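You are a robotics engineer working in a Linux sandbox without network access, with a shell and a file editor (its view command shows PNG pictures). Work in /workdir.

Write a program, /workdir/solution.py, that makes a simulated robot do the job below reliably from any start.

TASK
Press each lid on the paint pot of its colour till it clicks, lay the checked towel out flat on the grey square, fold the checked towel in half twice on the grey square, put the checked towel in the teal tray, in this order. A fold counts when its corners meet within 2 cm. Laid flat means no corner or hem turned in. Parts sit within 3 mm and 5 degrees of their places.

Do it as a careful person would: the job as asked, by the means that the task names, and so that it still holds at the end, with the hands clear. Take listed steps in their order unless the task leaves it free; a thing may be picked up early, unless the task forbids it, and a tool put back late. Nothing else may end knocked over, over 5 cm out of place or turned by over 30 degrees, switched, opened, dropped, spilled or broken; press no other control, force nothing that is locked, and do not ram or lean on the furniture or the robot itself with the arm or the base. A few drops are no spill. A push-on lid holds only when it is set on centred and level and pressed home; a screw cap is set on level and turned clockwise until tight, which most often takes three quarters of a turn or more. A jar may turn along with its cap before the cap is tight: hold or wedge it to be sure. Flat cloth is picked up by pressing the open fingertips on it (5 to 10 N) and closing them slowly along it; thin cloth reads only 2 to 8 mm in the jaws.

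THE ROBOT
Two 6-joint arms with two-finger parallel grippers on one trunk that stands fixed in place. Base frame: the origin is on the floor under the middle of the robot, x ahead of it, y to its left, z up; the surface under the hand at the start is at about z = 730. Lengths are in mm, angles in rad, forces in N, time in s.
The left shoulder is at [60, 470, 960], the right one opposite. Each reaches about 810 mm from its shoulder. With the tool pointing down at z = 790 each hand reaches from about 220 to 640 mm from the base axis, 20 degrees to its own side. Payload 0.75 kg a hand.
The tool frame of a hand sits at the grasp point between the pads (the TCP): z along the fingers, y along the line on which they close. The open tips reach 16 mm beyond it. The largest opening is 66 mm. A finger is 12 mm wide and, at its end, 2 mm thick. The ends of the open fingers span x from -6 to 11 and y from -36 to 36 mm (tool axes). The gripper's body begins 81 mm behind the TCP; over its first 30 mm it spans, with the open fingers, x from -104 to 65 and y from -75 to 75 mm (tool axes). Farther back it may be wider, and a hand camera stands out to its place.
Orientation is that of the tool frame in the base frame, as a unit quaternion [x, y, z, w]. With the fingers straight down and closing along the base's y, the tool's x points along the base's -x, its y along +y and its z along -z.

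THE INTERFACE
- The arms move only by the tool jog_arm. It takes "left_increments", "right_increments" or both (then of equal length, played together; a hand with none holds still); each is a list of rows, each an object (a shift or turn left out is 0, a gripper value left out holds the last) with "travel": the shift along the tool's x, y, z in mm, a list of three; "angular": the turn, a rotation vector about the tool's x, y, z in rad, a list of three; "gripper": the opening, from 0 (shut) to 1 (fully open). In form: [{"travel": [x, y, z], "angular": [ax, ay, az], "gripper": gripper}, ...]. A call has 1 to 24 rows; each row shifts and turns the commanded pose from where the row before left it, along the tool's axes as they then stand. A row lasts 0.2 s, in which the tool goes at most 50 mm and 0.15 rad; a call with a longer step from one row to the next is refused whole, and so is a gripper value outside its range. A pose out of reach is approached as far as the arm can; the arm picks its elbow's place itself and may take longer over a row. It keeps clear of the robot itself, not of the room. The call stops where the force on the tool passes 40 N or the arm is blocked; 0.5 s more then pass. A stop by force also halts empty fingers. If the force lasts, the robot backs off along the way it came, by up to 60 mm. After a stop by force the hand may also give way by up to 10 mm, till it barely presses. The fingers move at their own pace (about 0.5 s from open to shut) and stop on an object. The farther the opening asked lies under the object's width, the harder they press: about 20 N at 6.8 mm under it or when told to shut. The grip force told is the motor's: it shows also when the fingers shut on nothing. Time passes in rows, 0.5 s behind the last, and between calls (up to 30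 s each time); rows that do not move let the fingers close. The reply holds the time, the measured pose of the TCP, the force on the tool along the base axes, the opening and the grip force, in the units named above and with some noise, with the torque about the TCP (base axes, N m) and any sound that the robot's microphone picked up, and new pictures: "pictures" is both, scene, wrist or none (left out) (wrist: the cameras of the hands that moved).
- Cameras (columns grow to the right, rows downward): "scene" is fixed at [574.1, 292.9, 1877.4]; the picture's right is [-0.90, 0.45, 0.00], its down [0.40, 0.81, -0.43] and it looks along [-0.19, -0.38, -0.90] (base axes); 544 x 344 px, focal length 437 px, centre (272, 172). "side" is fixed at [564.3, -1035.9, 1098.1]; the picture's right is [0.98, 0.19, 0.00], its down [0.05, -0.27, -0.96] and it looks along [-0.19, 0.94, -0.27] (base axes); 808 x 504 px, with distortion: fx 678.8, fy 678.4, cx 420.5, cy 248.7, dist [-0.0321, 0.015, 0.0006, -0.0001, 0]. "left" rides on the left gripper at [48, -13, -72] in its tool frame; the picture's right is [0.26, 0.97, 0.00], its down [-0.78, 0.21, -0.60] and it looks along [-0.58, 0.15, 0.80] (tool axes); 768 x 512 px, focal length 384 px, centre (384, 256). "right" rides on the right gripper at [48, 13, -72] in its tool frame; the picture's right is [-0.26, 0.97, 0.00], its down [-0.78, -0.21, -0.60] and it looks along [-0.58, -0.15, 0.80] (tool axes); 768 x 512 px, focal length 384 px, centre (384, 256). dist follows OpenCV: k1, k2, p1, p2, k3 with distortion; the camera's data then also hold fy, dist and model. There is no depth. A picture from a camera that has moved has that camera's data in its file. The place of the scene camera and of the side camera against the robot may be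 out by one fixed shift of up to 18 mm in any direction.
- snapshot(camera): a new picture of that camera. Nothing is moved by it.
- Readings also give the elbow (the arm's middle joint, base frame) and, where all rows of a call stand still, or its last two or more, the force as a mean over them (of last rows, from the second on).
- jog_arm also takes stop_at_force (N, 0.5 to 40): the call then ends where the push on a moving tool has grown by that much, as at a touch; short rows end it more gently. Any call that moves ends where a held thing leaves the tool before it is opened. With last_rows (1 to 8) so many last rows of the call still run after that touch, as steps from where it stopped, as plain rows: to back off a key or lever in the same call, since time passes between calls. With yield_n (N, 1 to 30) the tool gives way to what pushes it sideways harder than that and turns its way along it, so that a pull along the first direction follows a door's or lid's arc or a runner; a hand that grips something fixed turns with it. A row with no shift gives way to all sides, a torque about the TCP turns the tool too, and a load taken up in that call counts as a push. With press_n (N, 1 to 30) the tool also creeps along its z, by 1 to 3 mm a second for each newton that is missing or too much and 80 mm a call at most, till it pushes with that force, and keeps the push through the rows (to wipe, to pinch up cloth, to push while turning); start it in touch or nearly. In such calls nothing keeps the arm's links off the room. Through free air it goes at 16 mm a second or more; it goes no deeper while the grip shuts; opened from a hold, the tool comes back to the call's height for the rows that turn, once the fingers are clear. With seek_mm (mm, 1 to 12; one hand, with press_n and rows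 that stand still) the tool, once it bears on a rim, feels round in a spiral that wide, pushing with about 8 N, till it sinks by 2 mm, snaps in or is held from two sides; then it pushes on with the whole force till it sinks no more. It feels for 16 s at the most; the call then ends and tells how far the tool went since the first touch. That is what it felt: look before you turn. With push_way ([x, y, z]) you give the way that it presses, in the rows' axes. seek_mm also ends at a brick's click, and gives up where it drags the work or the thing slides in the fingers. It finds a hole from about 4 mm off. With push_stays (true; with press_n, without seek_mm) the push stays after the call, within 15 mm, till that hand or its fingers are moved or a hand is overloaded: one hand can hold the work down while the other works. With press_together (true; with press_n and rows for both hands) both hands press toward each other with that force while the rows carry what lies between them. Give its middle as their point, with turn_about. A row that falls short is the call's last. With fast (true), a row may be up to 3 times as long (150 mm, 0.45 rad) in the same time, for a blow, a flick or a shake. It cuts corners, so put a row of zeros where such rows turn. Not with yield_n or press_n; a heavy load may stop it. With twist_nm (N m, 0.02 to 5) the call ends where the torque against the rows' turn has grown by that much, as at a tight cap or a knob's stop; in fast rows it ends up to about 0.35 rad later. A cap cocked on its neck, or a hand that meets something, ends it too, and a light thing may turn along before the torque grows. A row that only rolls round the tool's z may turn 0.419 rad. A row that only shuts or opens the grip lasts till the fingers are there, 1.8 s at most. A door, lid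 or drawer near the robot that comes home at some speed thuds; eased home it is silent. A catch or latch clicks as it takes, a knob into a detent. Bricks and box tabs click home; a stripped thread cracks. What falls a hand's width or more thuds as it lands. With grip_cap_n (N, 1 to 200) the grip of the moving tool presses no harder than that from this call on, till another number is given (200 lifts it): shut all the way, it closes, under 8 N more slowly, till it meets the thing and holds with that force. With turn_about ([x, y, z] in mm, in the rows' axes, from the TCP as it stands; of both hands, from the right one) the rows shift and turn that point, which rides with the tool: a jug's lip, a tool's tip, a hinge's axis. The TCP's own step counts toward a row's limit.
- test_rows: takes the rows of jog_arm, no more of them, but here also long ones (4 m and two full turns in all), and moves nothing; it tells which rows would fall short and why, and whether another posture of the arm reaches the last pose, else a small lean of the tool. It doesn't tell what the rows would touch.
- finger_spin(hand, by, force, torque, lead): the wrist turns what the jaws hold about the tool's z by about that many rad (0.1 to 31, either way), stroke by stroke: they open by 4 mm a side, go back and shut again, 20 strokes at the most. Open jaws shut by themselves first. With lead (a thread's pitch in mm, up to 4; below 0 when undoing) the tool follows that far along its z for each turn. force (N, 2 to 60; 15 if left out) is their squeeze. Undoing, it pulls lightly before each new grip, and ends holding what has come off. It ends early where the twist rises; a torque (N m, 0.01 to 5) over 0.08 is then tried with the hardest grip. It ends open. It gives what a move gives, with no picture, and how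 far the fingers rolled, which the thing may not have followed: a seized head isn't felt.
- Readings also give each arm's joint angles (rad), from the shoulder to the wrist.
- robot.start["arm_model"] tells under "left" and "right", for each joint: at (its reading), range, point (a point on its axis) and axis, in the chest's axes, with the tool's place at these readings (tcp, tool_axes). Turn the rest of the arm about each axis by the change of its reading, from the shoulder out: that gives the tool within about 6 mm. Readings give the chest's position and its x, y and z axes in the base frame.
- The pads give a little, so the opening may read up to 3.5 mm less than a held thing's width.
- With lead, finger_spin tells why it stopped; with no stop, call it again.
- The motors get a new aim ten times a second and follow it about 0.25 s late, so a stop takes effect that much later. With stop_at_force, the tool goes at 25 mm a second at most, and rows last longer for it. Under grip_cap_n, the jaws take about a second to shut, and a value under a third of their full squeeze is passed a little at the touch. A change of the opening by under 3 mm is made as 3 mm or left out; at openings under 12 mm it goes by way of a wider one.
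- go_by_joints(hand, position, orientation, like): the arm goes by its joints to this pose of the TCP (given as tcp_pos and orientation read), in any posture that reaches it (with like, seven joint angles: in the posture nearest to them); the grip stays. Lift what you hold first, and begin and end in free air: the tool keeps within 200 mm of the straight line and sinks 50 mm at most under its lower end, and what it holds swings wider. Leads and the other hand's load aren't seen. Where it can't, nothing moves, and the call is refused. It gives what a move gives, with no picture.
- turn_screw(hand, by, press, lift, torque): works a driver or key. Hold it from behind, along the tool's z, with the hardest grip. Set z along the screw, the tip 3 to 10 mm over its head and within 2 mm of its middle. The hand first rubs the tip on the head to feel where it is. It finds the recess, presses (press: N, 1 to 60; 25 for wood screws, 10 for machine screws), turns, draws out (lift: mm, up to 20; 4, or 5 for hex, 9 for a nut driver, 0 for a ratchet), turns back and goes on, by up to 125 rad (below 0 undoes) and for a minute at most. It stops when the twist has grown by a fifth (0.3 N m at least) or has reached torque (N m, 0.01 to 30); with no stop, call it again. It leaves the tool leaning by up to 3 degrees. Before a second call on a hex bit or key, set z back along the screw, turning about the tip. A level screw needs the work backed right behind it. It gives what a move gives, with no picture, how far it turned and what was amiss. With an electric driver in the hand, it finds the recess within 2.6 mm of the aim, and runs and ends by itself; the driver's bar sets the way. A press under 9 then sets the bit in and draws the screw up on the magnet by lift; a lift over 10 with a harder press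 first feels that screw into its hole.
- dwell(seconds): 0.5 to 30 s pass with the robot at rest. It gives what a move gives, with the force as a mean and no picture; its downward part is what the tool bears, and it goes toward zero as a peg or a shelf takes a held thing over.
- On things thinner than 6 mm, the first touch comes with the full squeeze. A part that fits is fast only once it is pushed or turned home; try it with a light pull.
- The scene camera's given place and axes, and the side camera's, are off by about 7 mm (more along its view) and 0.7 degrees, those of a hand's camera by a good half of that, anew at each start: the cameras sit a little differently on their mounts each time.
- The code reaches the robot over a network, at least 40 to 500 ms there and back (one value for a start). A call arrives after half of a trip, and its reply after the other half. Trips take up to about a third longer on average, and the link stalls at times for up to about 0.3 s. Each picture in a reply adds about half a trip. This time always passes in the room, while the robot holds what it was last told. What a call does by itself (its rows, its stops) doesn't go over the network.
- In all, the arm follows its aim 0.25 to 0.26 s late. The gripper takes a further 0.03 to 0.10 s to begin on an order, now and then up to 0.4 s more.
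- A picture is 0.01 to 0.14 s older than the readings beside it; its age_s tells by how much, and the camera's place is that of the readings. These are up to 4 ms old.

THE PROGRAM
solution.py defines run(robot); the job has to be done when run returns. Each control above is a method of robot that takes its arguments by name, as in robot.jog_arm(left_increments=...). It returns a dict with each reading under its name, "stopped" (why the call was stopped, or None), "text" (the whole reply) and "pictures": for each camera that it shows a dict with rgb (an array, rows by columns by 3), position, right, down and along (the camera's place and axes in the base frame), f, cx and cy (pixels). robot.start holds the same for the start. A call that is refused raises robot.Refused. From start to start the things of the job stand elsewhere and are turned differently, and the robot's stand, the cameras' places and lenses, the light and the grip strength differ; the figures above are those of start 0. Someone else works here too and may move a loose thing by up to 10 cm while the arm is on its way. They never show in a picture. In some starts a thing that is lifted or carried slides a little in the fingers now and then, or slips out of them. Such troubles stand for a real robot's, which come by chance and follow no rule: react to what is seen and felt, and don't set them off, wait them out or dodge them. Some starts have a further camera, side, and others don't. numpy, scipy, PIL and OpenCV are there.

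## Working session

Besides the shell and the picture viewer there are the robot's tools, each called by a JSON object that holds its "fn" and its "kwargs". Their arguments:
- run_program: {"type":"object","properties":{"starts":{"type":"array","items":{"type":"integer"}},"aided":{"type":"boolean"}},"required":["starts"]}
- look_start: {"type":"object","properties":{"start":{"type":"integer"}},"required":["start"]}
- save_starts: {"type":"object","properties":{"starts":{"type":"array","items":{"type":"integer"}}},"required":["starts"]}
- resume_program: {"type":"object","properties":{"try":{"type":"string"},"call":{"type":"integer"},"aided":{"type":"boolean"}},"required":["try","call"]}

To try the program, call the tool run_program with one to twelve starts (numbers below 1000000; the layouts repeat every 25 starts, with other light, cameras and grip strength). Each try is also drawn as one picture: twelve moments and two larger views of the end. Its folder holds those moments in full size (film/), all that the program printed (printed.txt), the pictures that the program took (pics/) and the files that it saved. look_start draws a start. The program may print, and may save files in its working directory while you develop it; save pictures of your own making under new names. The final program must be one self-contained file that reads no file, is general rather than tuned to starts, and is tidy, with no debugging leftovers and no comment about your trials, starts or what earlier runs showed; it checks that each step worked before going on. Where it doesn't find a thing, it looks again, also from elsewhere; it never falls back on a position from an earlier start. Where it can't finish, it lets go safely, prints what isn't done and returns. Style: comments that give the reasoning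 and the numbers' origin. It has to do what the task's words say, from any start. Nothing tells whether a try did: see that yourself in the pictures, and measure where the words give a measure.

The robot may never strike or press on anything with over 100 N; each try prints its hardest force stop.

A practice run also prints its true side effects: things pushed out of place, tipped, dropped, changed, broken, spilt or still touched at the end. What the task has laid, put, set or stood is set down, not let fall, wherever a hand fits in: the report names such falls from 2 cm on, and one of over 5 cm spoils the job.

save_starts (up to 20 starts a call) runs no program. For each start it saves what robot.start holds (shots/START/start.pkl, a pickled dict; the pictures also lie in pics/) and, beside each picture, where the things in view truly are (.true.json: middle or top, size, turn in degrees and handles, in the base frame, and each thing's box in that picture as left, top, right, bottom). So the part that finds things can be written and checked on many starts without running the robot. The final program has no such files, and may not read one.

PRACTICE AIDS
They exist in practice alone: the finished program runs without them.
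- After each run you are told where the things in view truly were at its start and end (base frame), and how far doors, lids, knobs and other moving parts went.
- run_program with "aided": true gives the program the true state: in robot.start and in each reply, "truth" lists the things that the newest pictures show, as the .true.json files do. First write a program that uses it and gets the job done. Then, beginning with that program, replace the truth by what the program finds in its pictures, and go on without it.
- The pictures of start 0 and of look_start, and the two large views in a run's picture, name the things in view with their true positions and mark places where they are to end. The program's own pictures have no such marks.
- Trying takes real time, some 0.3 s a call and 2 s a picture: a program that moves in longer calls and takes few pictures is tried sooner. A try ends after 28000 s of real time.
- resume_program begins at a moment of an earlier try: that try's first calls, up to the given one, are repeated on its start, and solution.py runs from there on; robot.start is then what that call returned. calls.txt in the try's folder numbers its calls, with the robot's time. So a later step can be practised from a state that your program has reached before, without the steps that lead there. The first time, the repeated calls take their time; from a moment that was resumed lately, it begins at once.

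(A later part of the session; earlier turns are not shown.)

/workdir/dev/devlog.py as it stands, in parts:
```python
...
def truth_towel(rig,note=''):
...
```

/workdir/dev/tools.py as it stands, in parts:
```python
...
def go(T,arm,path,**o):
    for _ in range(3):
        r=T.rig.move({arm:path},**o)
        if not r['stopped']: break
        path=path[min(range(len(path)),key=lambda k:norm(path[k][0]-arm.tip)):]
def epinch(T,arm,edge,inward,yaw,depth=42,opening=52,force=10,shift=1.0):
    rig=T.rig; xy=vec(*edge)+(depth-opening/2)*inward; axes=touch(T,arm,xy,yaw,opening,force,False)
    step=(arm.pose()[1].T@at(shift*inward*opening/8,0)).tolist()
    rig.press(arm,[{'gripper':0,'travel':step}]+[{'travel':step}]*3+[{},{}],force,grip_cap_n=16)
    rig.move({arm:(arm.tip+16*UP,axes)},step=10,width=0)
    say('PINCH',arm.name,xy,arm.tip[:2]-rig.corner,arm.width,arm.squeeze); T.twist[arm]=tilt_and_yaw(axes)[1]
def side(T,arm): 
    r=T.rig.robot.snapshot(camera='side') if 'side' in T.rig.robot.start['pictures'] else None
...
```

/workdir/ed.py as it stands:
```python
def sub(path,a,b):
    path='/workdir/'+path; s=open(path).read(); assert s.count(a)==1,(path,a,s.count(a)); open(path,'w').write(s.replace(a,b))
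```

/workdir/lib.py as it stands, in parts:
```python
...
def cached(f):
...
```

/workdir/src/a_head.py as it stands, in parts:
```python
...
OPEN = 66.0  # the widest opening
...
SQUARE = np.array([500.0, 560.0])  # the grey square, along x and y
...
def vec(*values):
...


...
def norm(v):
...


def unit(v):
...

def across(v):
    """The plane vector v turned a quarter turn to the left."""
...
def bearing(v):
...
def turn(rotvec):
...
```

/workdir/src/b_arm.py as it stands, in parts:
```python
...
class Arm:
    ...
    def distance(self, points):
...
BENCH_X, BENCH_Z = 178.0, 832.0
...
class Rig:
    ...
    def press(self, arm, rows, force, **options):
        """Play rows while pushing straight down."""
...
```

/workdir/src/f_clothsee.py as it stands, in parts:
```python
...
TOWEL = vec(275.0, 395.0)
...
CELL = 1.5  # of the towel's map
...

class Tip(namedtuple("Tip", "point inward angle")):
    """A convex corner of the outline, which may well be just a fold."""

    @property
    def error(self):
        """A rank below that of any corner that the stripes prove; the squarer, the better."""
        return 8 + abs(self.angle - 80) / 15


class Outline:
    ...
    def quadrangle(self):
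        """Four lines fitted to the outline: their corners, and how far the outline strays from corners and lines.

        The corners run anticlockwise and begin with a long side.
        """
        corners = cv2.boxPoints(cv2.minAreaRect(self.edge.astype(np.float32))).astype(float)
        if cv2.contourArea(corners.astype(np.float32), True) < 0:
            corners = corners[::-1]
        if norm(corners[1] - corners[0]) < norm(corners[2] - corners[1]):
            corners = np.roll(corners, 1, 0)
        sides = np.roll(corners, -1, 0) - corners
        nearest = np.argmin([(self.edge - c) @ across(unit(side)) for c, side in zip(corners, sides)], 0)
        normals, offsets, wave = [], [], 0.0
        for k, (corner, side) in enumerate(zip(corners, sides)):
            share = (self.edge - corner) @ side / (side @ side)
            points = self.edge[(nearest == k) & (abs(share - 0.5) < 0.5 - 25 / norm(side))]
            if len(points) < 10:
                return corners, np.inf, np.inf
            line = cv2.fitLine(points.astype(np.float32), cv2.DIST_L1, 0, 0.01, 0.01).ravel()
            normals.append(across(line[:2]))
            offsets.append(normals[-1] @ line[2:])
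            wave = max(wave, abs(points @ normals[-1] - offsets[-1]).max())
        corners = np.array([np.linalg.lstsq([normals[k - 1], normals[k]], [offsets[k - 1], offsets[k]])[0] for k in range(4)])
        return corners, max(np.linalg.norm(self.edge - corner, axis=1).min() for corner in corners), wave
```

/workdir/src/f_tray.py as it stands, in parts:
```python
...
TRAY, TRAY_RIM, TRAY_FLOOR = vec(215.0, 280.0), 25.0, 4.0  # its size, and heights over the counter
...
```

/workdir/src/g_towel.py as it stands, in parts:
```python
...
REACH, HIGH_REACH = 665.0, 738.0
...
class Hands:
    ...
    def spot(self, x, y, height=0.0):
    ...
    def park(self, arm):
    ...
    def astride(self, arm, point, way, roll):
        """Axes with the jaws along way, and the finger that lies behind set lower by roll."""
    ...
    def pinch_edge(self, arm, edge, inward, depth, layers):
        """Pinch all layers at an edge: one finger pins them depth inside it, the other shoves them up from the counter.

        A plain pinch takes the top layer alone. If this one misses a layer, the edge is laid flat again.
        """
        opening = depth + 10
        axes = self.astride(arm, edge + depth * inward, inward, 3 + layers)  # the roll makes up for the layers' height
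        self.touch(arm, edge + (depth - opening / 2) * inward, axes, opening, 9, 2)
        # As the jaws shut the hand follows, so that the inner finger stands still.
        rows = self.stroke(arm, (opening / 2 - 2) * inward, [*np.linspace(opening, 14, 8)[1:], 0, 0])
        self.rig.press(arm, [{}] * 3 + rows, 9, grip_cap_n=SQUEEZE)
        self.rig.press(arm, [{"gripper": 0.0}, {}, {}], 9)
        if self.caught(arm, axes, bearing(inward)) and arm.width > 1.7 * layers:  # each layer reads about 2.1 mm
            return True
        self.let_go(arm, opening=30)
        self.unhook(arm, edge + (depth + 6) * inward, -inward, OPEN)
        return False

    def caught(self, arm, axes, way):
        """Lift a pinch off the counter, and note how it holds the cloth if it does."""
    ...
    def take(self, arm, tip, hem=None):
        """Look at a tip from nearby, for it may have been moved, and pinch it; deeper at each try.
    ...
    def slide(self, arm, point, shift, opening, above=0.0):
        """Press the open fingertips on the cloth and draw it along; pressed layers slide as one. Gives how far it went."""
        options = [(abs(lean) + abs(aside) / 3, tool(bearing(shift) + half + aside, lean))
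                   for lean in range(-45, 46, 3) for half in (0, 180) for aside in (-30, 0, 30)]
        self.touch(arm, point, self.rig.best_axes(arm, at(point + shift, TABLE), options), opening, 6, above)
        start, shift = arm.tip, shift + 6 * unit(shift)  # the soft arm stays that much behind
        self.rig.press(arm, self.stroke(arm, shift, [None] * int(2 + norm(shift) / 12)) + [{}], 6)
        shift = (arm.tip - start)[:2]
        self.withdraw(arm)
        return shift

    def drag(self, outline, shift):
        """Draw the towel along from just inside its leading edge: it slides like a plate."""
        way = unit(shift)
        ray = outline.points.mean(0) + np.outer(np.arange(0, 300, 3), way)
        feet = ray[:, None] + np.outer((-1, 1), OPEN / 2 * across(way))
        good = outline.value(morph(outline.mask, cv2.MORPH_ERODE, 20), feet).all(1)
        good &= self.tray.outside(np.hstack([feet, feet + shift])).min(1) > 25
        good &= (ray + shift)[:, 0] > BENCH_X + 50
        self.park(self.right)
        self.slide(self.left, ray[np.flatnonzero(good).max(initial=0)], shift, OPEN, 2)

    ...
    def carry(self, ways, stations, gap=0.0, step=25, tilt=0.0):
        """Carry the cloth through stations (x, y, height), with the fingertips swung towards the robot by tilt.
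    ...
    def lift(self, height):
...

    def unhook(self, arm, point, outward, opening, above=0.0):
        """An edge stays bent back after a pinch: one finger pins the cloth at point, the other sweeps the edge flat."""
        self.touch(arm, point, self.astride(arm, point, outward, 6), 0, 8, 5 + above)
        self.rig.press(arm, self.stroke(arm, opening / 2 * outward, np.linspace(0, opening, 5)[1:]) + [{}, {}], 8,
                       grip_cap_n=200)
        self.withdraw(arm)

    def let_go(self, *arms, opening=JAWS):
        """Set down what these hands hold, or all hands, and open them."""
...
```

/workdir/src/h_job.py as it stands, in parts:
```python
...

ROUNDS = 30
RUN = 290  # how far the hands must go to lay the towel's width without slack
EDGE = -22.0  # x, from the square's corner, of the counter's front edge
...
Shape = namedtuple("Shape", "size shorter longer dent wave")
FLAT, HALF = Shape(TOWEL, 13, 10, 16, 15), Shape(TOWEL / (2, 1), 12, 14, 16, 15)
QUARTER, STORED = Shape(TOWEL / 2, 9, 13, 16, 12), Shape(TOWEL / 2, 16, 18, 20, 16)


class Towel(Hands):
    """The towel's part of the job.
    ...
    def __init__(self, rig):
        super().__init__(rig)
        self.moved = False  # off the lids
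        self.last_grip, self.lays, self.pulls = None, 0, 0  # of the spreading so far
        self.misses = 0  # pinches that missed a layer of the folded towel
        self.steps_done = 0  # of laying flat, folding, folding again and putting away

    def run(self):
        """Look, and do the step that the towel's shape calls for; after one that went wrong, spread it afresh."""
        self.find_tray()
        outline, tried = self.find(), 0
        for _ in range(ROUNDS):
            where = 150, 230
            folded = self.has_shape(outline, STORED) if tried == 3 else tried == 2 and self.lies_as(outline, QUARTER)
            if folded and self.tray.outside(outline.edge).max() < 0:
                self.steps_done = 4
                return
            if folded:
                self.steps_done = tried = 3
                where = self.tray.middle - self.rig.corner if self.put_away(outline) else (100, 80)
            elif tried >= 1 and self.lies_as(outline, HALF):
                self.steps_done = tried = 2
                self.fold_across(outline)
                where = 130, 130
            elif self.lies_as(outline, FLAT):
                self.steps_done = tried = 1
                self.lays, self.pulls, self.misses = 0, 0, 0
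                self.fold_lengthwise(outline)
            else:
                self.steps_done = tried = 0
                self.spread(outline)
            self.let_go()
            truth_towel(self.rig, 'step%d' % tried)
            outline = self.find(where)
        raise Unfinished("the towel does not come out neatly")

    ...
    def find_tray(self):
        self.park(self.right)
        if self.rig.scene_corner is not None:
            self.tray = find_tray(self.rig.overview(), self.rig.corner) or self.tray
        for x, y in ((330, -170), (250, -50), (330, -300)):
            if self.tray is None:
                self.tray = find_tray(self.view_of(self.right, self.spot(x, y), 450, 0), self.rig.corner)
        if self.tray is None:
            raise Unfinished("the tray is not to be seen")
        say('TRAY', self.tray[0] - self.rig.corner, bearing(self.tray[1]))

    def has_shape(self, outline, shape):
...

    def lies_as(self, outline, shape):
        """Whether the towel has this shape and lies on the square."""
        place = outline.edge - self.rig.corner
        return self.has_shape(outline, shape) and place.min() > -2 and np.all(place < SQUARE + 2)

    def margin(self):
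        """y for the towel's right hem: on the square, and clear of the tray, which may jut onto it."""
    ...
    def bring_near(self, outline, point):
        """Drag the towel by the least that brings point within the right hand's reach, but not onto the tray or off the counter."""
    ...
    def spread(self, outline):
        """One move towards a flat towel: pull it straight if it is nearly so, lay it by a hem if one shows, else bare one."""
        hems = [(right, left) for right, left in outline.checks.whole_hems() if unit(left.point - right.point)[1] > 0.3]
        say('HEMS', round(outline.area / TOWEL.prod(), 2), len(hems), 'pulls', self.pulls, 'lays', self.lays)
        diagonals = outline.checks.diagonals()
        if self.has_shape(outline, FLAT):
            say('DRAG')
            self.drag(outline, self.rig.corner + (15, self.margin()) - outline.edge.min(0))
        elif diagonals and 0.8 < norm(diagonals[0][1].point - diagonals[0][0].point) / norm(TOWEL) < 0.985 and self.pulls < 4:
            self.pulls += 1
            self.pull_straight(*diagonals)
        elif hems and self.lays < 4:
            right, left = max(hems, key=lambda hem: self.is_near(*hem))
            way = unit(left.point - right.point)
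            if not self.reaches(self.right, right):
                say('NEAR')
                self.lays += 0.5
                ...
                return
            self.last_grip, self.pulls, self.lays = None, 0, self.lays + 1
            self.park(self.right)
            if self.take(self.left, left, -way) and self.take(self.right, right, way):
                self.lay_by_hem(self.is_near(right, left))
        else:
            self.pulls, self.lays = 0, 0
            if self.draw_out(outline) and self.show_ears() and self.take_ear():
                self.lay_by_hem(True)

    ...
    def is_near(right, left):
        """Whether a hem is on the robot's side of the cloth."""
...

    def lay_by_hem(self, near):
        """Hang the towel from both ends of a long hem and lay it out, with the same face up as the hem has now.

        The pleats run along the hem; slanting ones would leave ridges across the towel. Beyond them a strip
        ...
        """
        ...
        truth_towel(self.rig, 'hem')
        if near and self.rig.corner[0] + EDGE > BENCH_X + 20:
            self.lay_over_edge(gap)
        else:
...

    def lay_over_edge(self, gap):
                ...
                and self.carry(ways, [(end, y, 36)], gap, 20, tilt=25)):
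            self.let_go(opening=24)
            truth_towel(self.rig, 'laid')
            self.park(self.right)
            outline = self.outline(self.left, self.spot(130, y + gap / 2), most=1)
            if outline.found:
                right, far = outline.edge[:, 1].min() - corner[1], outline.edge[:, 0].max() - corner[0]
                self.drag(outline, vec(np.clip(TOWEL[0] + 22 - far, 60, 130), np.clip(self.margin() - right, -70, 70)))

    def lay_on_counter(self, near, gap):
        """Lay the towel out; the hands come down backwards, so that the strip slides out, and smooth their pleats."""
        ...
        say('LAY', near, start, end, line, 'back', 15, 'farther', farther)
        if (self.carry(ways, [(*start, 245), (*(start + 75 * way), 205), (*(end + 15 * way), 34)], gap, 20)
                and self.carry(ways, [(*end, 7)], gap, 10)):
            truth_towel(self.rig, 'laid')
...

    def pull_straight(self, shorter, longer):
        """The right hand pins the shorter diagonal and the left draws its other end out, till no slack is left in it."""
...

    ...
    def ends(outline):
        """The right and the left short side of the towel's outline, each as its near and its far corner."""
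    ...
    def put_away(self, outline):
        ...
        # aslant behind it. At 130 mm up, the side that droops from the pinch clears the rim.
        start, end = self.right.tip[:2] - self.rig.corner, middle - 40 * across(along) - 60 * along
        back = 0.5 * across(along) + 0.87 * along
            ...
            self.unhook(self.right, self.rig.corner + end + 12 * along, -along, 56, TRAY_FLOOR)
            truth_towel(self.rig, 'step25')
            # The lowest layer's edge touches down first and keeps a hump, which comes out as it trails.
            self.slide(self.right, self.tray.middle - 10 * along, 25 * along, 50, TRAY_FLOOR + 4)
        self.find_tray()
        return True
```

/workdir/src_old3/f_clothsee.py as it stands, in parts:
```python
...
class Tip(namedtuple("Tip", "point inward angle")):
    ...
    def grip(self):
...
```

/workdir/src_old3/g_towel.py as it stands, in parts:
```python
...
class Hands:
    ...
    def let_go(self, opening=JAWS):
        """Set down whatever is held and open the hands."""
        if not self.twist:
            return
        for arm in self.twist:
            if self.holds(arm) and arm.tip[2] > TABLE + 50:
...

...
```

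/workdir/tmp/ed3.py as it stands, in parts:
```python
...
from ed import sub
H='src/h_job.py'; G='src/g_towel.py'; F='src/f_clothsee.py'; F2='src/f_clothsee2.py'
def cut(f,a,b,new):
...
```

View /workdir/tmp/m.png

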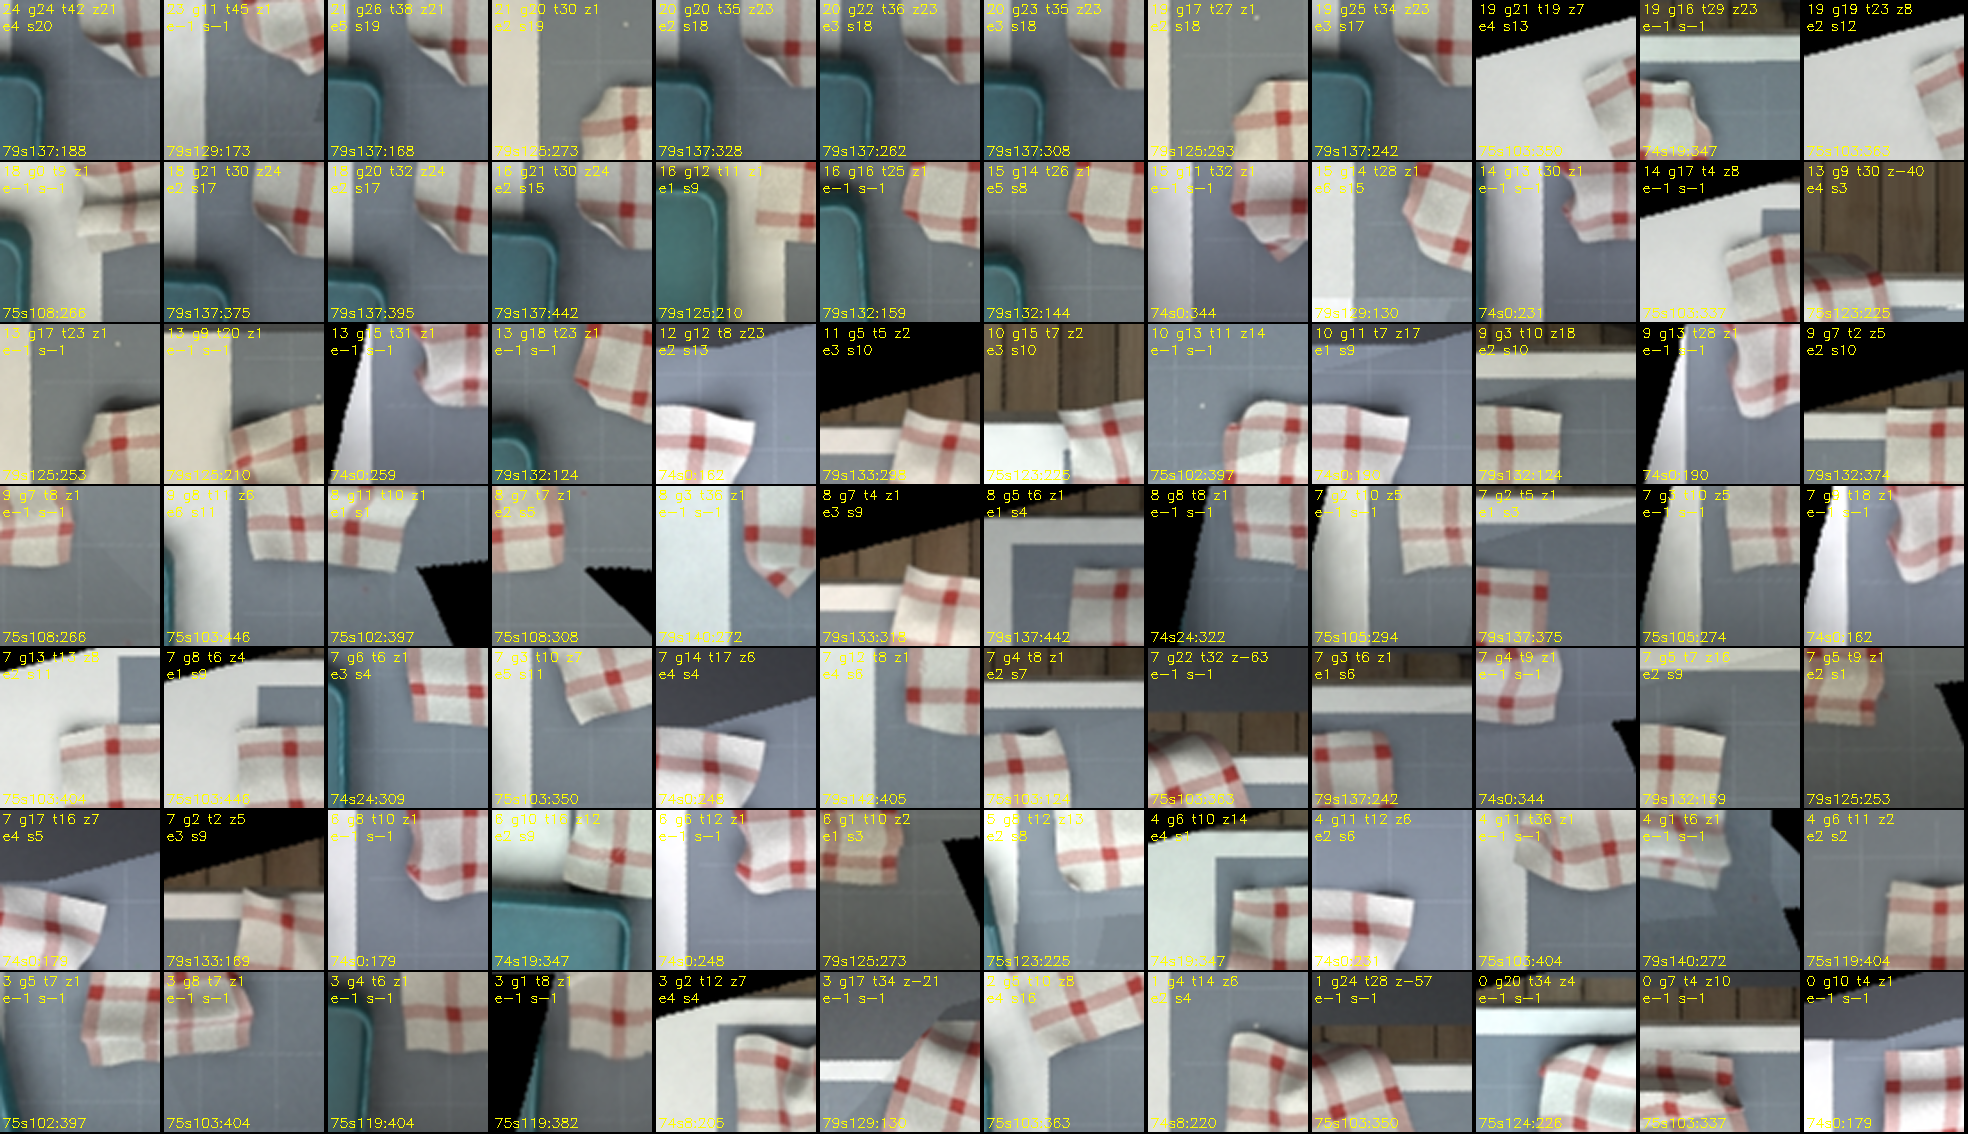

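```bash
cd /workdir && cp -r src src_old5 && cat > tmp/e.py <<'EOF'
import sys; sys.path.insert(0,'.')
from ed import sub
H,G,F='src/h_job.py','src/g_towel.py','src/f_clothsee.py'
# --- put-away: no slide
sub(H,"""middle - 40 * across(along) - 60 * along""","""middle - 40 * across(along) - 50 * along""")
sub(H,"""            truth_towel(self.rig, 'step25')
            # The lowest layer's edge touches down first and keeps a hump, which comes out as it trails.
            self.slide(self.right, self.tray.middle - 10 * along, 25 * along, 50, TRAY_FLOOR + 4)
""","")
# --- edge pinch
sub(G,"""        self.rig.press(arm, [{"gripper": 0.0}, {}, {}], 9)
        if self.caught(arm, axes, bearing(inward)) and arm.width > 1.7 * layers:  # each layer reads about 2.1 mm
            return True
""","""        for _ in range(3):
            self.rig.press(arm, [{"gripper": 0.0}, {}, {}], 9)
            if arm.width < layers + 6:
                break
            say('WEDGED', arm.width)
            self.rig.press(arm, [{"gripper": 24 / OPEN}, {}], 9)  # one layer is wedged across the jaws, the rest loose
        self.rig.grip([arm], 0)
        # Each layer reads 1.1 mm, or twice that where it is doubled.
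        if self.caught(arm, axes, bearing(inward)) and 0.9 * layers < arm.width < layers + 6:
            return True
""")
sub(G,"""        for _ in range(3):
            self.rig.press(arm, [{"gripper": 0.0}, {}, {}], 9)
            if arm.width < layers + 6:
                break
            say('WEDGED', arm.width)
            self.rig.press(arm, [{"gripper": 24 / OPEN}, {}], 9)  # one layer is wedged across the jaws, the rest loose
        self.rig.grip([arm], 0)
""","""        self.rig.press(arm, [{"gripper": 0.0}, {}, {}], 9)
        for _ in range(2):
            if arm.width > layers + 6:  # one layer is wedged across the jaws and the rest are loose: bite again
                say('WEDGED', arm.width)
                self.rig.press(arm, [{"gripper": 26 / OPEN}, {}, {}, {"gripper": 0.0}, {}, {}, {}], 9)
""")
# --- sliding
sub(G,"""opening, 6, above)
        start, shift""","""opening, 6, above)
        if self.twist:  # a hand that still holds the cloth lets go only now that it is pinned
            self.rig.press(arm, [{}], 6, push_stays=True)
            self.let_go(opening=24)
        start, shift""")
sub(G,"""    def drag(self, outline, shift):
        \"\"\"Draw the towel along from just inside its leading edge: it slides like a plate.\"\"\"
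        way = unit(shift)
        ray = outline.points.mean(0) + np.outer(np.arange(0, 300, 3), way)
""","""    def drag(self, outline, shift, middle=None):
        \"\"\"Draw the towel along from just inside its leading edge, straight ahead of its middle so that it does not turn.\"\"\"
        way = unit(shift)
        ray = (outline.points.mean(0) if middle is None else middle) + np.outer(np.arange(0, 300, 3), way)
""")
sub(G,"""        self.park(self.right)
        self.slide(self.left, ray[""","""        if not self.twist:
            self.park(self.right)
        self.slide(self.left, ray[""")
sub(G,"""    def unhook(self, arm, point, outward, opening, above=0.0):""","""    def unhook(self, arm, point, outward, opening, above=0.0, roll=6):""")
sub(G,"""self.astride(arm, point, outward, 6), 0, 8, 5 + above)""","""self.astride(arm, point, outward, roll), 0, 8, 5 + above)""")
# --- lay over the edge
sub(H,"""            self.let_go(opening=24)
            truth_towel(self.rig, 'laid')
            self.park(self.right)
            outline = self.outline(self.left, self.spot(130, y + gap / 2), most=1)
            if outline.found:
                right, far = outline.edge[:, 1].min() - corner[1], outline.edge[:, 0].max() - corner[0]
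                self.drag(outline, vec(np.clip(TOWEL[0] + 22 - far, 60, 130), np.clip(self.margin() - right, -70, 70)))
""","""            self.let_go(self.left, opening=24)  # the right hand holds on, lest the towel slide to the floor
            truth_towel(self.rig, 'laid')
            outline = self.outline(self.left, self.spot(110, y + gap / 2), most=1)
            body = outline.points[outline.points[:, 0] > corner[0] + 90] - corner
            say('BODY', len(body) * CELL ** 2 // 100, body.mean(0) if len(body) else '', y + gap / 2)
            if len(body) * CELL ** 2 > 10000:
                shift = vec(TOWEL[0] + 28 - np.percentile(body[:, 0], 97), self.margin() + 30 - y)
                self.drag(outline, shift, corner + (70, body[:, 1].mean()))
                return
        self.lift(120)
""")
# --- spread logic
sub(H,"""        if self.has_shape(outline, FLAT):
            say('DRAG')
            self.drag(outline, self.rig.corner + (15, self.margin()) - outline.edge.min(0))
        elif diagonals""","""        spread_out = self.has_shape(outline, SPREAD_OUT)
        bent = outline.bent_corners() if spread_out else []
        if spread_out and not self.on_square(outline) and self.pulls < 4:
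            say('DRAG')
            self.pulls += 1
            self.drag(outline, self.rig.corner + (25, self.margin()) - outline.edge.min(0))
        elif bent and self.sweeps < 2:
            self.sweeps += 1
            self.flatten(outline, bent)
        elif bent and self.lays < 4:
            self.last_grip, self.pulls, self.sweeps, self.lays = None, 0, 0, self.lays + 1
            self.turn_over(outline)
        elif diagonals""")
sub(H,"""            self.last_grip, self.pulls, self.lays = None, 0, self.lays + 1
            self.park(self.right)
            if self.take(self.left, left, -way) and self.take(self.right, right, way):
                self.lay_by_hem(self.is_near(right, left))
        else:
            self.pulls, self.lays = 0, 0
""","""            self.last_grip, self.pulls, self.sweeps, self.lays = None, 0, 0, self.lays + 1
            if self.take_hem(right, left):
                self.lay_by_hem(self.is_near(right, left))
        else:
            self.pulls, self.sweeps, self.lays = 0, 0, 0
""")
sub(H,"""            right, left = max(hems, key=lambda hem: self.is_near(*hem))
            way = unit(left.point - right.point)
""","""            right, left = max(hems, key=lambda hem: self.is_near(*hem))
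""")
sub(H,"""    def lay_by_hem(self, near):
        \"\"\"Hang the towel from both ends of a long hem and lay it out, with the same face up as the hem has now.
""","""    def take_hem(self, right, left):
        way = unit(left.point - right.point)
        self.park(self.right)
        return self.take(self.left, left, -way) and self.take(self.right, right, way)

    def lay_by_hem(self, near, over=False):
        \"\"\"Hang the towel from both ends of a long hem and lay it out, with the same face up as the hem has now or turned over.
""")
sub(H,"""        if near and self.rig.corner[0] + EDGE > BENCH_X + 20:
""","""        if over:
            self.lay_on_counter(not near, gap, smooth=False)
        elif near and self.rig.corner[0] + EDGE > BENCH_X + 20:
""")
sub(H,"""    def lay_on_counter(self, near, gap):""","""    def lay_on_counter(self, near, gap, smooth=True):""")
sub(H,"""34)], gap, 20)
                and self.carry(ways, [(*end, 7)], gap, 10)):""","""34)], gap, 20)
                and smooth and self.carry(ways, [(*end, 7)], gap, 10)):""")
sub(H,"""    def pull_straight(self""","""    def flatten(self, outline, bent):
        \"\"\"Sweep corners flat that are bent upward: the cloth keeps a crease, even as it hangs.\"\"\"
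        for corner, inward, dent in bent:
            pin = corner + np.clip(2 * dent + 25, 58, 78) * inward  # inside the tip, even if that lies right back
            arm, other = (self.left, self.right) if self.left.distance(pin) < 570 else (self.right, self.left)
            say('SWEEP', arm.name, corner - self.rig.corner, dent)
            if arm.distance(pin) > REACH + 12:
                self.sweeps -= 0.5
                self.bring_near(outline, pin)
                return
            self.park(other)
            self.unhook(arm, pin, -inward, OPEN, -2, 4)

    def turn_over(self, outline):
        \"\"\"A corner that no sweep gets flat is bent downward: turned over, it points up.\"\"\"
        right, left = (side[0] for side in self.ends(outline))
        way = unit(left - right)
        say('FLIP')
        if self.take_hem(Tip(right, unit(way - across(way)), 90), Tip(left, unit(-way - across(way)), 90)):
            self.lay_by_hem(True, over=True)

    def pull_straight(self""")
sub(H,"""self.last_grip, self.lays, self.pulls = None, 0, 0  # of""","""self.last_grip, self.lays, self.pulls, self.sweeps = None, 0, 0, 0  # of""")
sub(H,"""            elif self.lies_as(outline, FLAT):
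                self.steps_done = tried = 1
                self.lays, self.pulls, self.misses = 0, 0, 0
""","""            elif self.lies_as(outline, FLAT) and outline.area > 0.984 * TOWEL.prod() and not outline.bent_corners():
                self.steps_done = tried = 1
                self.lays, self.pulls, self.sweeps, self.misses = 0, 0, 0, 0
""")
sub(H,"""    def lies_as(self, outline, shape):
        \"\"\"Whether the towel has this shape and lies on the square.\"\"\"
        place = outline.edge - self.rig.corner
        return self.has_shape(outline, shape) and place.min() > -2 and np.all(place < SQUARE + 2)
""","""    def on_square(self, outline):
        place = outline.edge - self.rig.corner
        return place.min() > -2 and np.all(place < SQUARE + 2)

    def lies_as(self, outline, shape):
        return self.has_shape(outline, shape) and self.on_square(outline)
""")
sub(H,"""FLAT, HALF = Shape(TOWEL, 13, 10, 16, 15), Shape(TOWEL / (2, 1), 12, 14, 16, 15)
QUARTER, STORED = Shape(TOWEL / 2, 9, 13, 16, 12), Shape(TOWEL / 2, 16, 18, 20, 16)
""","""SPREAD_OUT, FLAT, HALF = Shape(TOWEL, 45, 15, 35, 25), Shape(TOWEL, 18, 10, 16, 15), Shape(TOWEL / (2, 1), 12, 16, 17, 15)
QUARTER, STORED = Shape(TOWEL / 2, 9, 12, 12, 10), Shape(TOWEL / 2, 28, 28, 22, 18)
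""")
sub(H,"ROUNDS = 30","ROUNDS = 50")
sub(F,"""        normals, offsets, wave = [], [], 0.0
        for k, (corner, side) in enumerate(zip(corners, sides)):
            share = (self.edge - corner) @ side / (side @ side)
            points = self.edge[(nearest == k) & (abs(share - 0.5) < 0.5 - 25 / norm(side))]
            if len(points) < 10:
                return corners, np.inf, np.inf
            line = cv2.fitLine(points.astype(np.float32), cv2.DIST_L1, 0, 0.01, 0.01).ravel()
            normals.append(across(line[:2]))
            offsets.append(normals[-1] @ line[2:])
            wave = max(wave, abs(points @ normals[-1] - offsets[-1]).max())
        corners = np.array([np.linalg.lstsq([normals[k - 1], normals[k]], [offsets[k - 1], offsets[k]])[0] for k in range(4)])
        return corners, max(np.linalg.norm(self.edge - corner, axis=1).min() for corner in corners), wave
""","""        lines, wave = [], 0.0
        for k, (corner, side) in enumerate(zip(corners, sides)):
            share = (self.edge - corner) @ side / (side @ side)
            points = self.edge[(nearest == k) & (abs(share - 0.5) < 0.5 - 25 / norm(side))]
            if len(points) < 10:
                return corners, np.inf, np.inf
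            lines.append(line_through(points))
            wave = max(wave, abs(points @ lines[-1][0] - lines[-1][1]).max())
        corners = np.array([crossing(lines[k - 1], lines[k]) for k in range(4)])
        return corners, max(self.dent(corner) for corner in corners), wave

    def dent(self, corner):
        return np.linalg.norm(self.edge - corner, axis=1).min()

    def bent_corners(self):
        \"\"\"Of a towel that is spread out: where a corner should be by the hems next to it, the way inward, and its dent.

        A flat corner falls short of that place by under 10 mm, one that is turned in by 13 or more.
        \"\"\"
        corners, bent = self.quadrangle()[0], []
        for k, corner in enumerate(corners):
            ways = [unit(corners[other] - corner) for other in (k - 1, k - 3)]
            hems = [self.edge[(abs((self.edge - corner) @ way - 85) < 40) & (abs((self.edge - corner) @ across(way)) < 30)]
                    for way in ways]
            point = crossing(*map(line_through, hems)) if min(map(len, hems)) > 10 else corner
            if self.dent(point) > 11:
                bent.append((point, unit(sum(ways)), self.dent(point)))
        return bent
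""")
sub(F,"""class Tip(namedtuple""","""def line_through(points):
    \"\"\"The line that fits points best, as its normal and its offset.\"\"\"
    line = cv2.fitLine(points.astype(np.float32), cv2.DIST_L1, 0, 0.01, 0.01).ravel()
    return across(line[:2]), across(line[:2]) @ line[2:]


def crossing(*lines):
    return np.linalg.lstsq(*zip(*lines))[0]


class Tip(namedtuple""")
EOF
python3 tmp/e.py && cat > tmp/t.py <<'EOF'
import sys; sys.path.insert(0,'/workdir')
from lib import *
for n,o in cached('/workdir/tmp/flats.pkl'):
    class R: corner=o.corner
    tw=Towel.__new__(Towel); tw.rig=R
    say=lambda *a:None
    import lib; lib.say=say
    so=tw.has_shape(o,SPREAD_OUT); b=o.bent_corners() if so else []
    fl=tw.lies_as(o,FLAT) and o.area>0.984*TOWEL.prod() and not b
    print(n,o.op,'area %.3f'%(o.area/TOWEL.prod()),'SO' if so else '--','on' if tw.on_square(o) else 'off',[int(x[2]) for x in b],'FLAT' if fl else '',np.linalg.norm(o.C-np.roll(o.C,-1,0),axis=1).astype(int),o.C[:,2].astype(int))
EOF
python3 tmp/t.py; cat tmp/mock.py
```

```text
079s125:210 0.95 area 0.946 SO off [12, 17]  [274 396 242 351] [1 1 1 1]
079s125:253 0.96 area 0.982 SO on [15]  [268 390 256 367] [1 1 2 1]
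079s125:273 0.94 area 0.963 SO on [21]  [267 379 256 370] [1 2 3 1]
079s125:293 0.98 area 0.993 SO on [19]  [273 390 256 375] [1 2 2 1]
079s125:377 0.99 area 1.009 SO on [] FLAT [267 394 269 394] [1 1 2 1]
079s126:126 0.98 area 0.985 SO off []  [272 378 268 392] [ 1 10  1  1]
079s126:173 0.98 area 0.984 SO on []  [274 369 268 391] [ 1 10  6  1]
079s126:193 1.0 area 1.009 SO on [] FLAT [274 389 272 396] [1 8 4 1]
079s126:373 0.97 area 0.979 SO off []  [271 371 267 389] [14  2 12  1]
079s127:126 0.97 area 0.980 SO on []  [265 388 271 376] [ 1  1  7 13]
079s127:148 1.0 area 1.010 SO on [] FLAT [270 396 275 391] [1 1 5 6]
079s129:130 0.94 area 0.924 -- off []  [238 373 272 361] [-21   1   1  10]
079s129:173 0.96 area 0.984 SO on [18]  [245 369 269 392] [1 1 1 9]
079s132:124 0.95 area 0.948 SO off [12]  [249 377 269 350] [ 1  1  5 18]
079s132:144 1.0 area 1.008 SO off [15]  [258 382 270 391] [ 0  1  4 16]
079s132:159 0.99 area 0.999 SO on [15]  [260 378 271 385] [ 1  1  4 16]
079s132:374 0.97 area 0.979 SO off []  [268 370 275 393] [1 1 5 6]
079s132:396 0.98 area 0.989 SO off []  [274 381 276 397] [1 1 5 6]
079s132:411 0.98 area 0.990 SO on [] FLAT [274 377 273 396] [1 1 5 6]
079s133:169 0.96 area 0.979 SO off []  [273 376 266 394] [5 1 5 9]
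079s133:189 0.99 area 1.008 SO off []  [274 391 271 396] [4 1 6 8]
079s133:204 0.98 area 0.999 SO on [] FLAT [274 382 271 395] [4 1 5 7]
079s133:252 0.98 area 1.001 SO on [] FLAT [275 379 268 396] [4 1 1 7]
079s133:298 0.98 area 0.991 SO off []  [273 377 269 394] [5 1 2 7]
079s133:318 1.0 area 1.012 SO off []  [274 391 272 396] [5 1 1 7]
079s133:333 0.99 area 1.007 SO on [] FLAT [273 381 271 396] [5 1 3 7]
079s137:168 0.96 area 0.977 SO off [20]  [271 378 240 368] [ 1  1  1 21]
079s137:188 1.0 area 1.005 SO off [24]  [273 393 246 372] [ 1  0  3 21]
079s137:242 0.99 area 0.989 SO on [18]  [272 382 245 373] [ 1  1  1 23]
079s137:262 0.99 area 1.010 SO on [20]  [275 395 248 376] [ 1  1  1 23]
079s137:308 0.99 area 0.994 SO on [19]  [275 382 246 373] [ 1  1  1 23]
079s137:328 1.0 area 1.010 SO on [20]  [276 393 249 375] [ 1  1  1 23]
079s137:375 0.98 area 0.987 SO off [17]  [275 377 251 376] [ 1  1  1 24]
079s137:395 1.0 area 1.009 SO off [17]  [274 390 252 377] [ 1  1  1 24]
079s137:442 0.98 area 0.993 SO on [15]  [276 379 249 376] [ 1  1  1 24]
079s140:128 0.98 area 0.981 SO on []  [265 389 273 377] [1 1 1 4]
079s140:148 1.0 area 1.010 SO on [] FLAT [270 395 274 393] [1 1 1 4]
079s140:272 0.9 area 0.917 SO on []  [265 358 259 394] [1 1 1 3]
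079s140:319 0.98 area 0.993 SO on [] FLAT [273 395 274 374] [5 1 1 6]
079s140:365 0.97 area 0.982 SO on []  [273 395 273 366] [ 1  1  1 10]
079s140:385 0.99 area 1.004 SO on [] FLAT [273 397 275 385] [1 1 1 5]
079s142:405 0.97 area 0.979 SO on []  [264 373 270 389] [1 3 1 1]
079s144:187 0.97 area 0.973 SO off []  [270 371 268 391] [4 1 1 2]
079s144:207 0.99 area 0.997 SO off []  [269 388 272 394] [ 4 -6  1  2]
079s144:220 0.98 area 0.972 SO on []  [271 377 271 392] [4 1 1 2]
079s144:240 0.99 area 0.991 SO on [] FLAT [271 390 272 393] [4 1 1 2]
079s146:128 0.98 area 0.996 SO on [] FLAT [275 381 273 392] [1 4 1 6]
075s102:397 0.94 area 0.953 SO on []  [242 378 265 382] [ 1 14  6  1]
075s103:124 0.98 area 0.986 SO off []  [268 388 274 385] [5 1 1 1]
075s103:137 0.98 area 0.988 SO on [] FLAT [265 394 273 387] [5 1 1 1]
075s103:337 0.89 area 0.890 -- off []  [203 386 267 389] [ 3 10  8  8]
075s103:350 0.92 area 0.921 -- off []  [228 377 265 378] [  3 -57   7   7]
075s103:363 0.93 area 0.923 -- off []  [227 378 268 384] [  3 -63   8   8]
075s103:404 0.9 area 0.901 -- off []  [243 388 232 379] [ 1 10  8  1]
075s103:446 0.98 area 0.984 SO off []  [262 388 269 383] [ 2 14  4  6]
075s105:274 0.98 area 0.979 SO on []  [268 384 271 390] [1 1 5 5]
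075s105:294 0.99 area 0.992 SO on [] FLAT [274 391 271 390] [1 1 5 5]
075s108:266 0.91 area 0.896 -- off []  [268 393 226 390] [1 1 3 1]
075s108:308 0.95 area 0.961 SO off []  [237 394 274 392] [1 1 6 6]
075s108:328 0.99 area 0.994 SO off []  [260 394 275 395] [1 1 7 2]
075s108:343 0.98 area 1.000 SO on [] FLAT [261 387 272 395] [1 1 6 2]
075s119:382 0.93 area 0.940 SO on []  [271 395 240 391] [3 1 3 1]
075s119:404 0.94 area 0.935 SO on []  [270 386 249 390] [2 1 2 1]
075s119:424 0.99 area 0.990 SO on [] FLAT [271 393 273 391] [2 1 2 1]
075s123:225 0.89 area 0.909 SO off [14]  [223 374 253 378] [  1 -40   2  13]
075s124:226 0.91 area 0.916 SO off []  [191 363 255 392] [1 4 1 1]
074s0:162 0.93 area 0.970 SO on [13]  [255 375 258 386] [ 1  1  1 23]
074s0:179 0.95 area 0.963 SO on []  [256 371 258 390] [1 1 1 7]
074s0:190 0.95 area 0.981 SO on [11]  [255 365 267 378] [ 1  1  1 17]
074s0:231 0.94 area 0.962 SO on [13]  [239 371 261 392] [1 1 1 6]
074s0:248 0.95 area 0.974 SO on []  [254 377 262 394] [1 1 1 6]
074s0:259 0.98 area 0.986 SO on [13]  [247 368 268 383] [ 1  1  1 10]
074s0:344 0.9 area 0.921 SO on [14]  [251 364 253 395] [1 1 1 8]
074s19:347 0.92 area 0.936 SO off [19]  [260 366 228 392] [ 1 23 14 12]
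074s24:309 0.96 area 0.961 SO on []  [260 394 263 390] [1 6 1 1]
074s24:322 0.98 area 0.991 SO on [] FLAT [266 385 267 391] [1 6 1 1]
074s8:205 0.93 area 0.941 SO off []  [254 362 274 394] [4 1 7 6]
074s8:220 0.95 area 0.963 SO on []  [268 359 272 394] [4 1 6 6]
074s8:233 0.97 area 0.979 SO on []  [261 386 273 383] [8 1 9 5]
077s103:56 0.98 area 0.986 SO on [] FLAT [267 393 275 378] [4 1 1 7]
"""Dry run of the towel moves on an ideal arm, with stored outlines."""
import sys,os; sys.path.insert(0,'/workdir'); os.chdir('/workdir')
import lib
from lib import *
import re,traceback
lib.truth_towel=lambda *a:None; lib.debug=lambda *a:None; lib.VARIANT=lambda:10
class Fake:
    class Refused(Exception): pass
    def __init__(s,st): s.start=st; s.state=dict(st); s.arms={n:Arm(n,st) for n in('left','right')}; s.t=0; s.short=[]
    def jog_arm(s,**k):
        for n,a in s.arms.items():
            rows=k.get(n+'_increments')
            if not rows: continue
            assert len(rows)<=24
            p=np.array(s.state[n+'_tcp_pos'],float); R=Rotation.from_quat(s.state[n+'_orientation']).as_matrix()
            for r in rows:
                assert norm(r.get('travel',[0]))<=50 and norm(r.get('angular',[0]))<=.15
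                p=p+R@np.array(r.get('travel',[0,0,0])); R=R@turn(r.get('angular',[0,0,0]))
                if 'gripper' in r: assert 0<=r['gripper']<=1; s.state[n+'_gripper_width']=max(getattr(s,"wmin",2.5),66*r['gripper'])
            if 'press_n' in k: p[2]=731-16*R[2,2]
            j=a.inverse(p,R)
            if j is None: print('   !! unreachable',n,p,sys._getframe(3).f_code.co_name)
            else: s.state[n+'_joint angles']=np.insert(j,2,0)
            s.state[n+'_tcp_pos']=p; s.state[n+'_orientation']=Rotation.from_matrix(R).as_quat(); nr=len(rows)
        s.t+=0.2*nr+0.8
        s.state['right_ft_force']=[0,max(0,norm(np.array(s.state['left_tcp_pos'])-s.state['right_tcp_pos'])-getattr(s,'taut',999)),0]
        return {**s.state,'text':'','stopped':None,'time_s':s.t}
def setup(name):
    e=IDX[name]; s=int(re.search(r's(\d+):',name).group(1)); r=Fake(start(s%25)); rig=Rig(r); rig.corner=e['corner']; tw=Towel(rig); tw.tray=Tray(*e['tray']); o=load_outline(e)
    rig.look=lambda arm:None; tw.close_look=lambda arm:type("C",(),dict(off_middle=lambda *a:0.0))()
    def outline(arm,point,yaw=0.0,distance=470,most=4): tw.view_of(arm,point,distance,yaw); return o
    tw.outline=outline; tw.find_tray=lambda:None
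    for a in(rig.left,rig.right): tw.park(a)
    return r,rig,tw,o
IDX=pickle.load(open('tmp/idx74.pkl','rb'))
if __name__=='__main__':
  for name in sys.argv[2:]:
    name='074'+name; print('==',name); r,rig,tw,o=setup(name); r.taut=335; r.wmin={"fold_across":4.2,"put_away":8.4}.get(sys.argv[1],2.5)
    try:
        if sys.argv[1]=='ear':
            tips=sorted(o.handles(),key=lambda t:t.point[1]); A,B=tips[0],tips[-1]; way=unit(B.point-A.point)
            for arm,p,w in((rig.right,A.point+35*way,bearing(way)),(rig.left,B.point-35*way,bearing(-way))):
                tw.twist[arm]=0; rig.move({arm:tw.held(arm,at(p,739),w)},width=0)
            tw.smooth_down({rig.left:15*way}); ok=tw.take_ear(); print('take_ear',ok)
            if ok and name.endswith('8'): tw.lay_by_hem(True)
        else: getattr(tw,sys.argv[1])(o)
        tw.let_go(); print('t',r.t)
    except Exception: traceback.print_exc()
```

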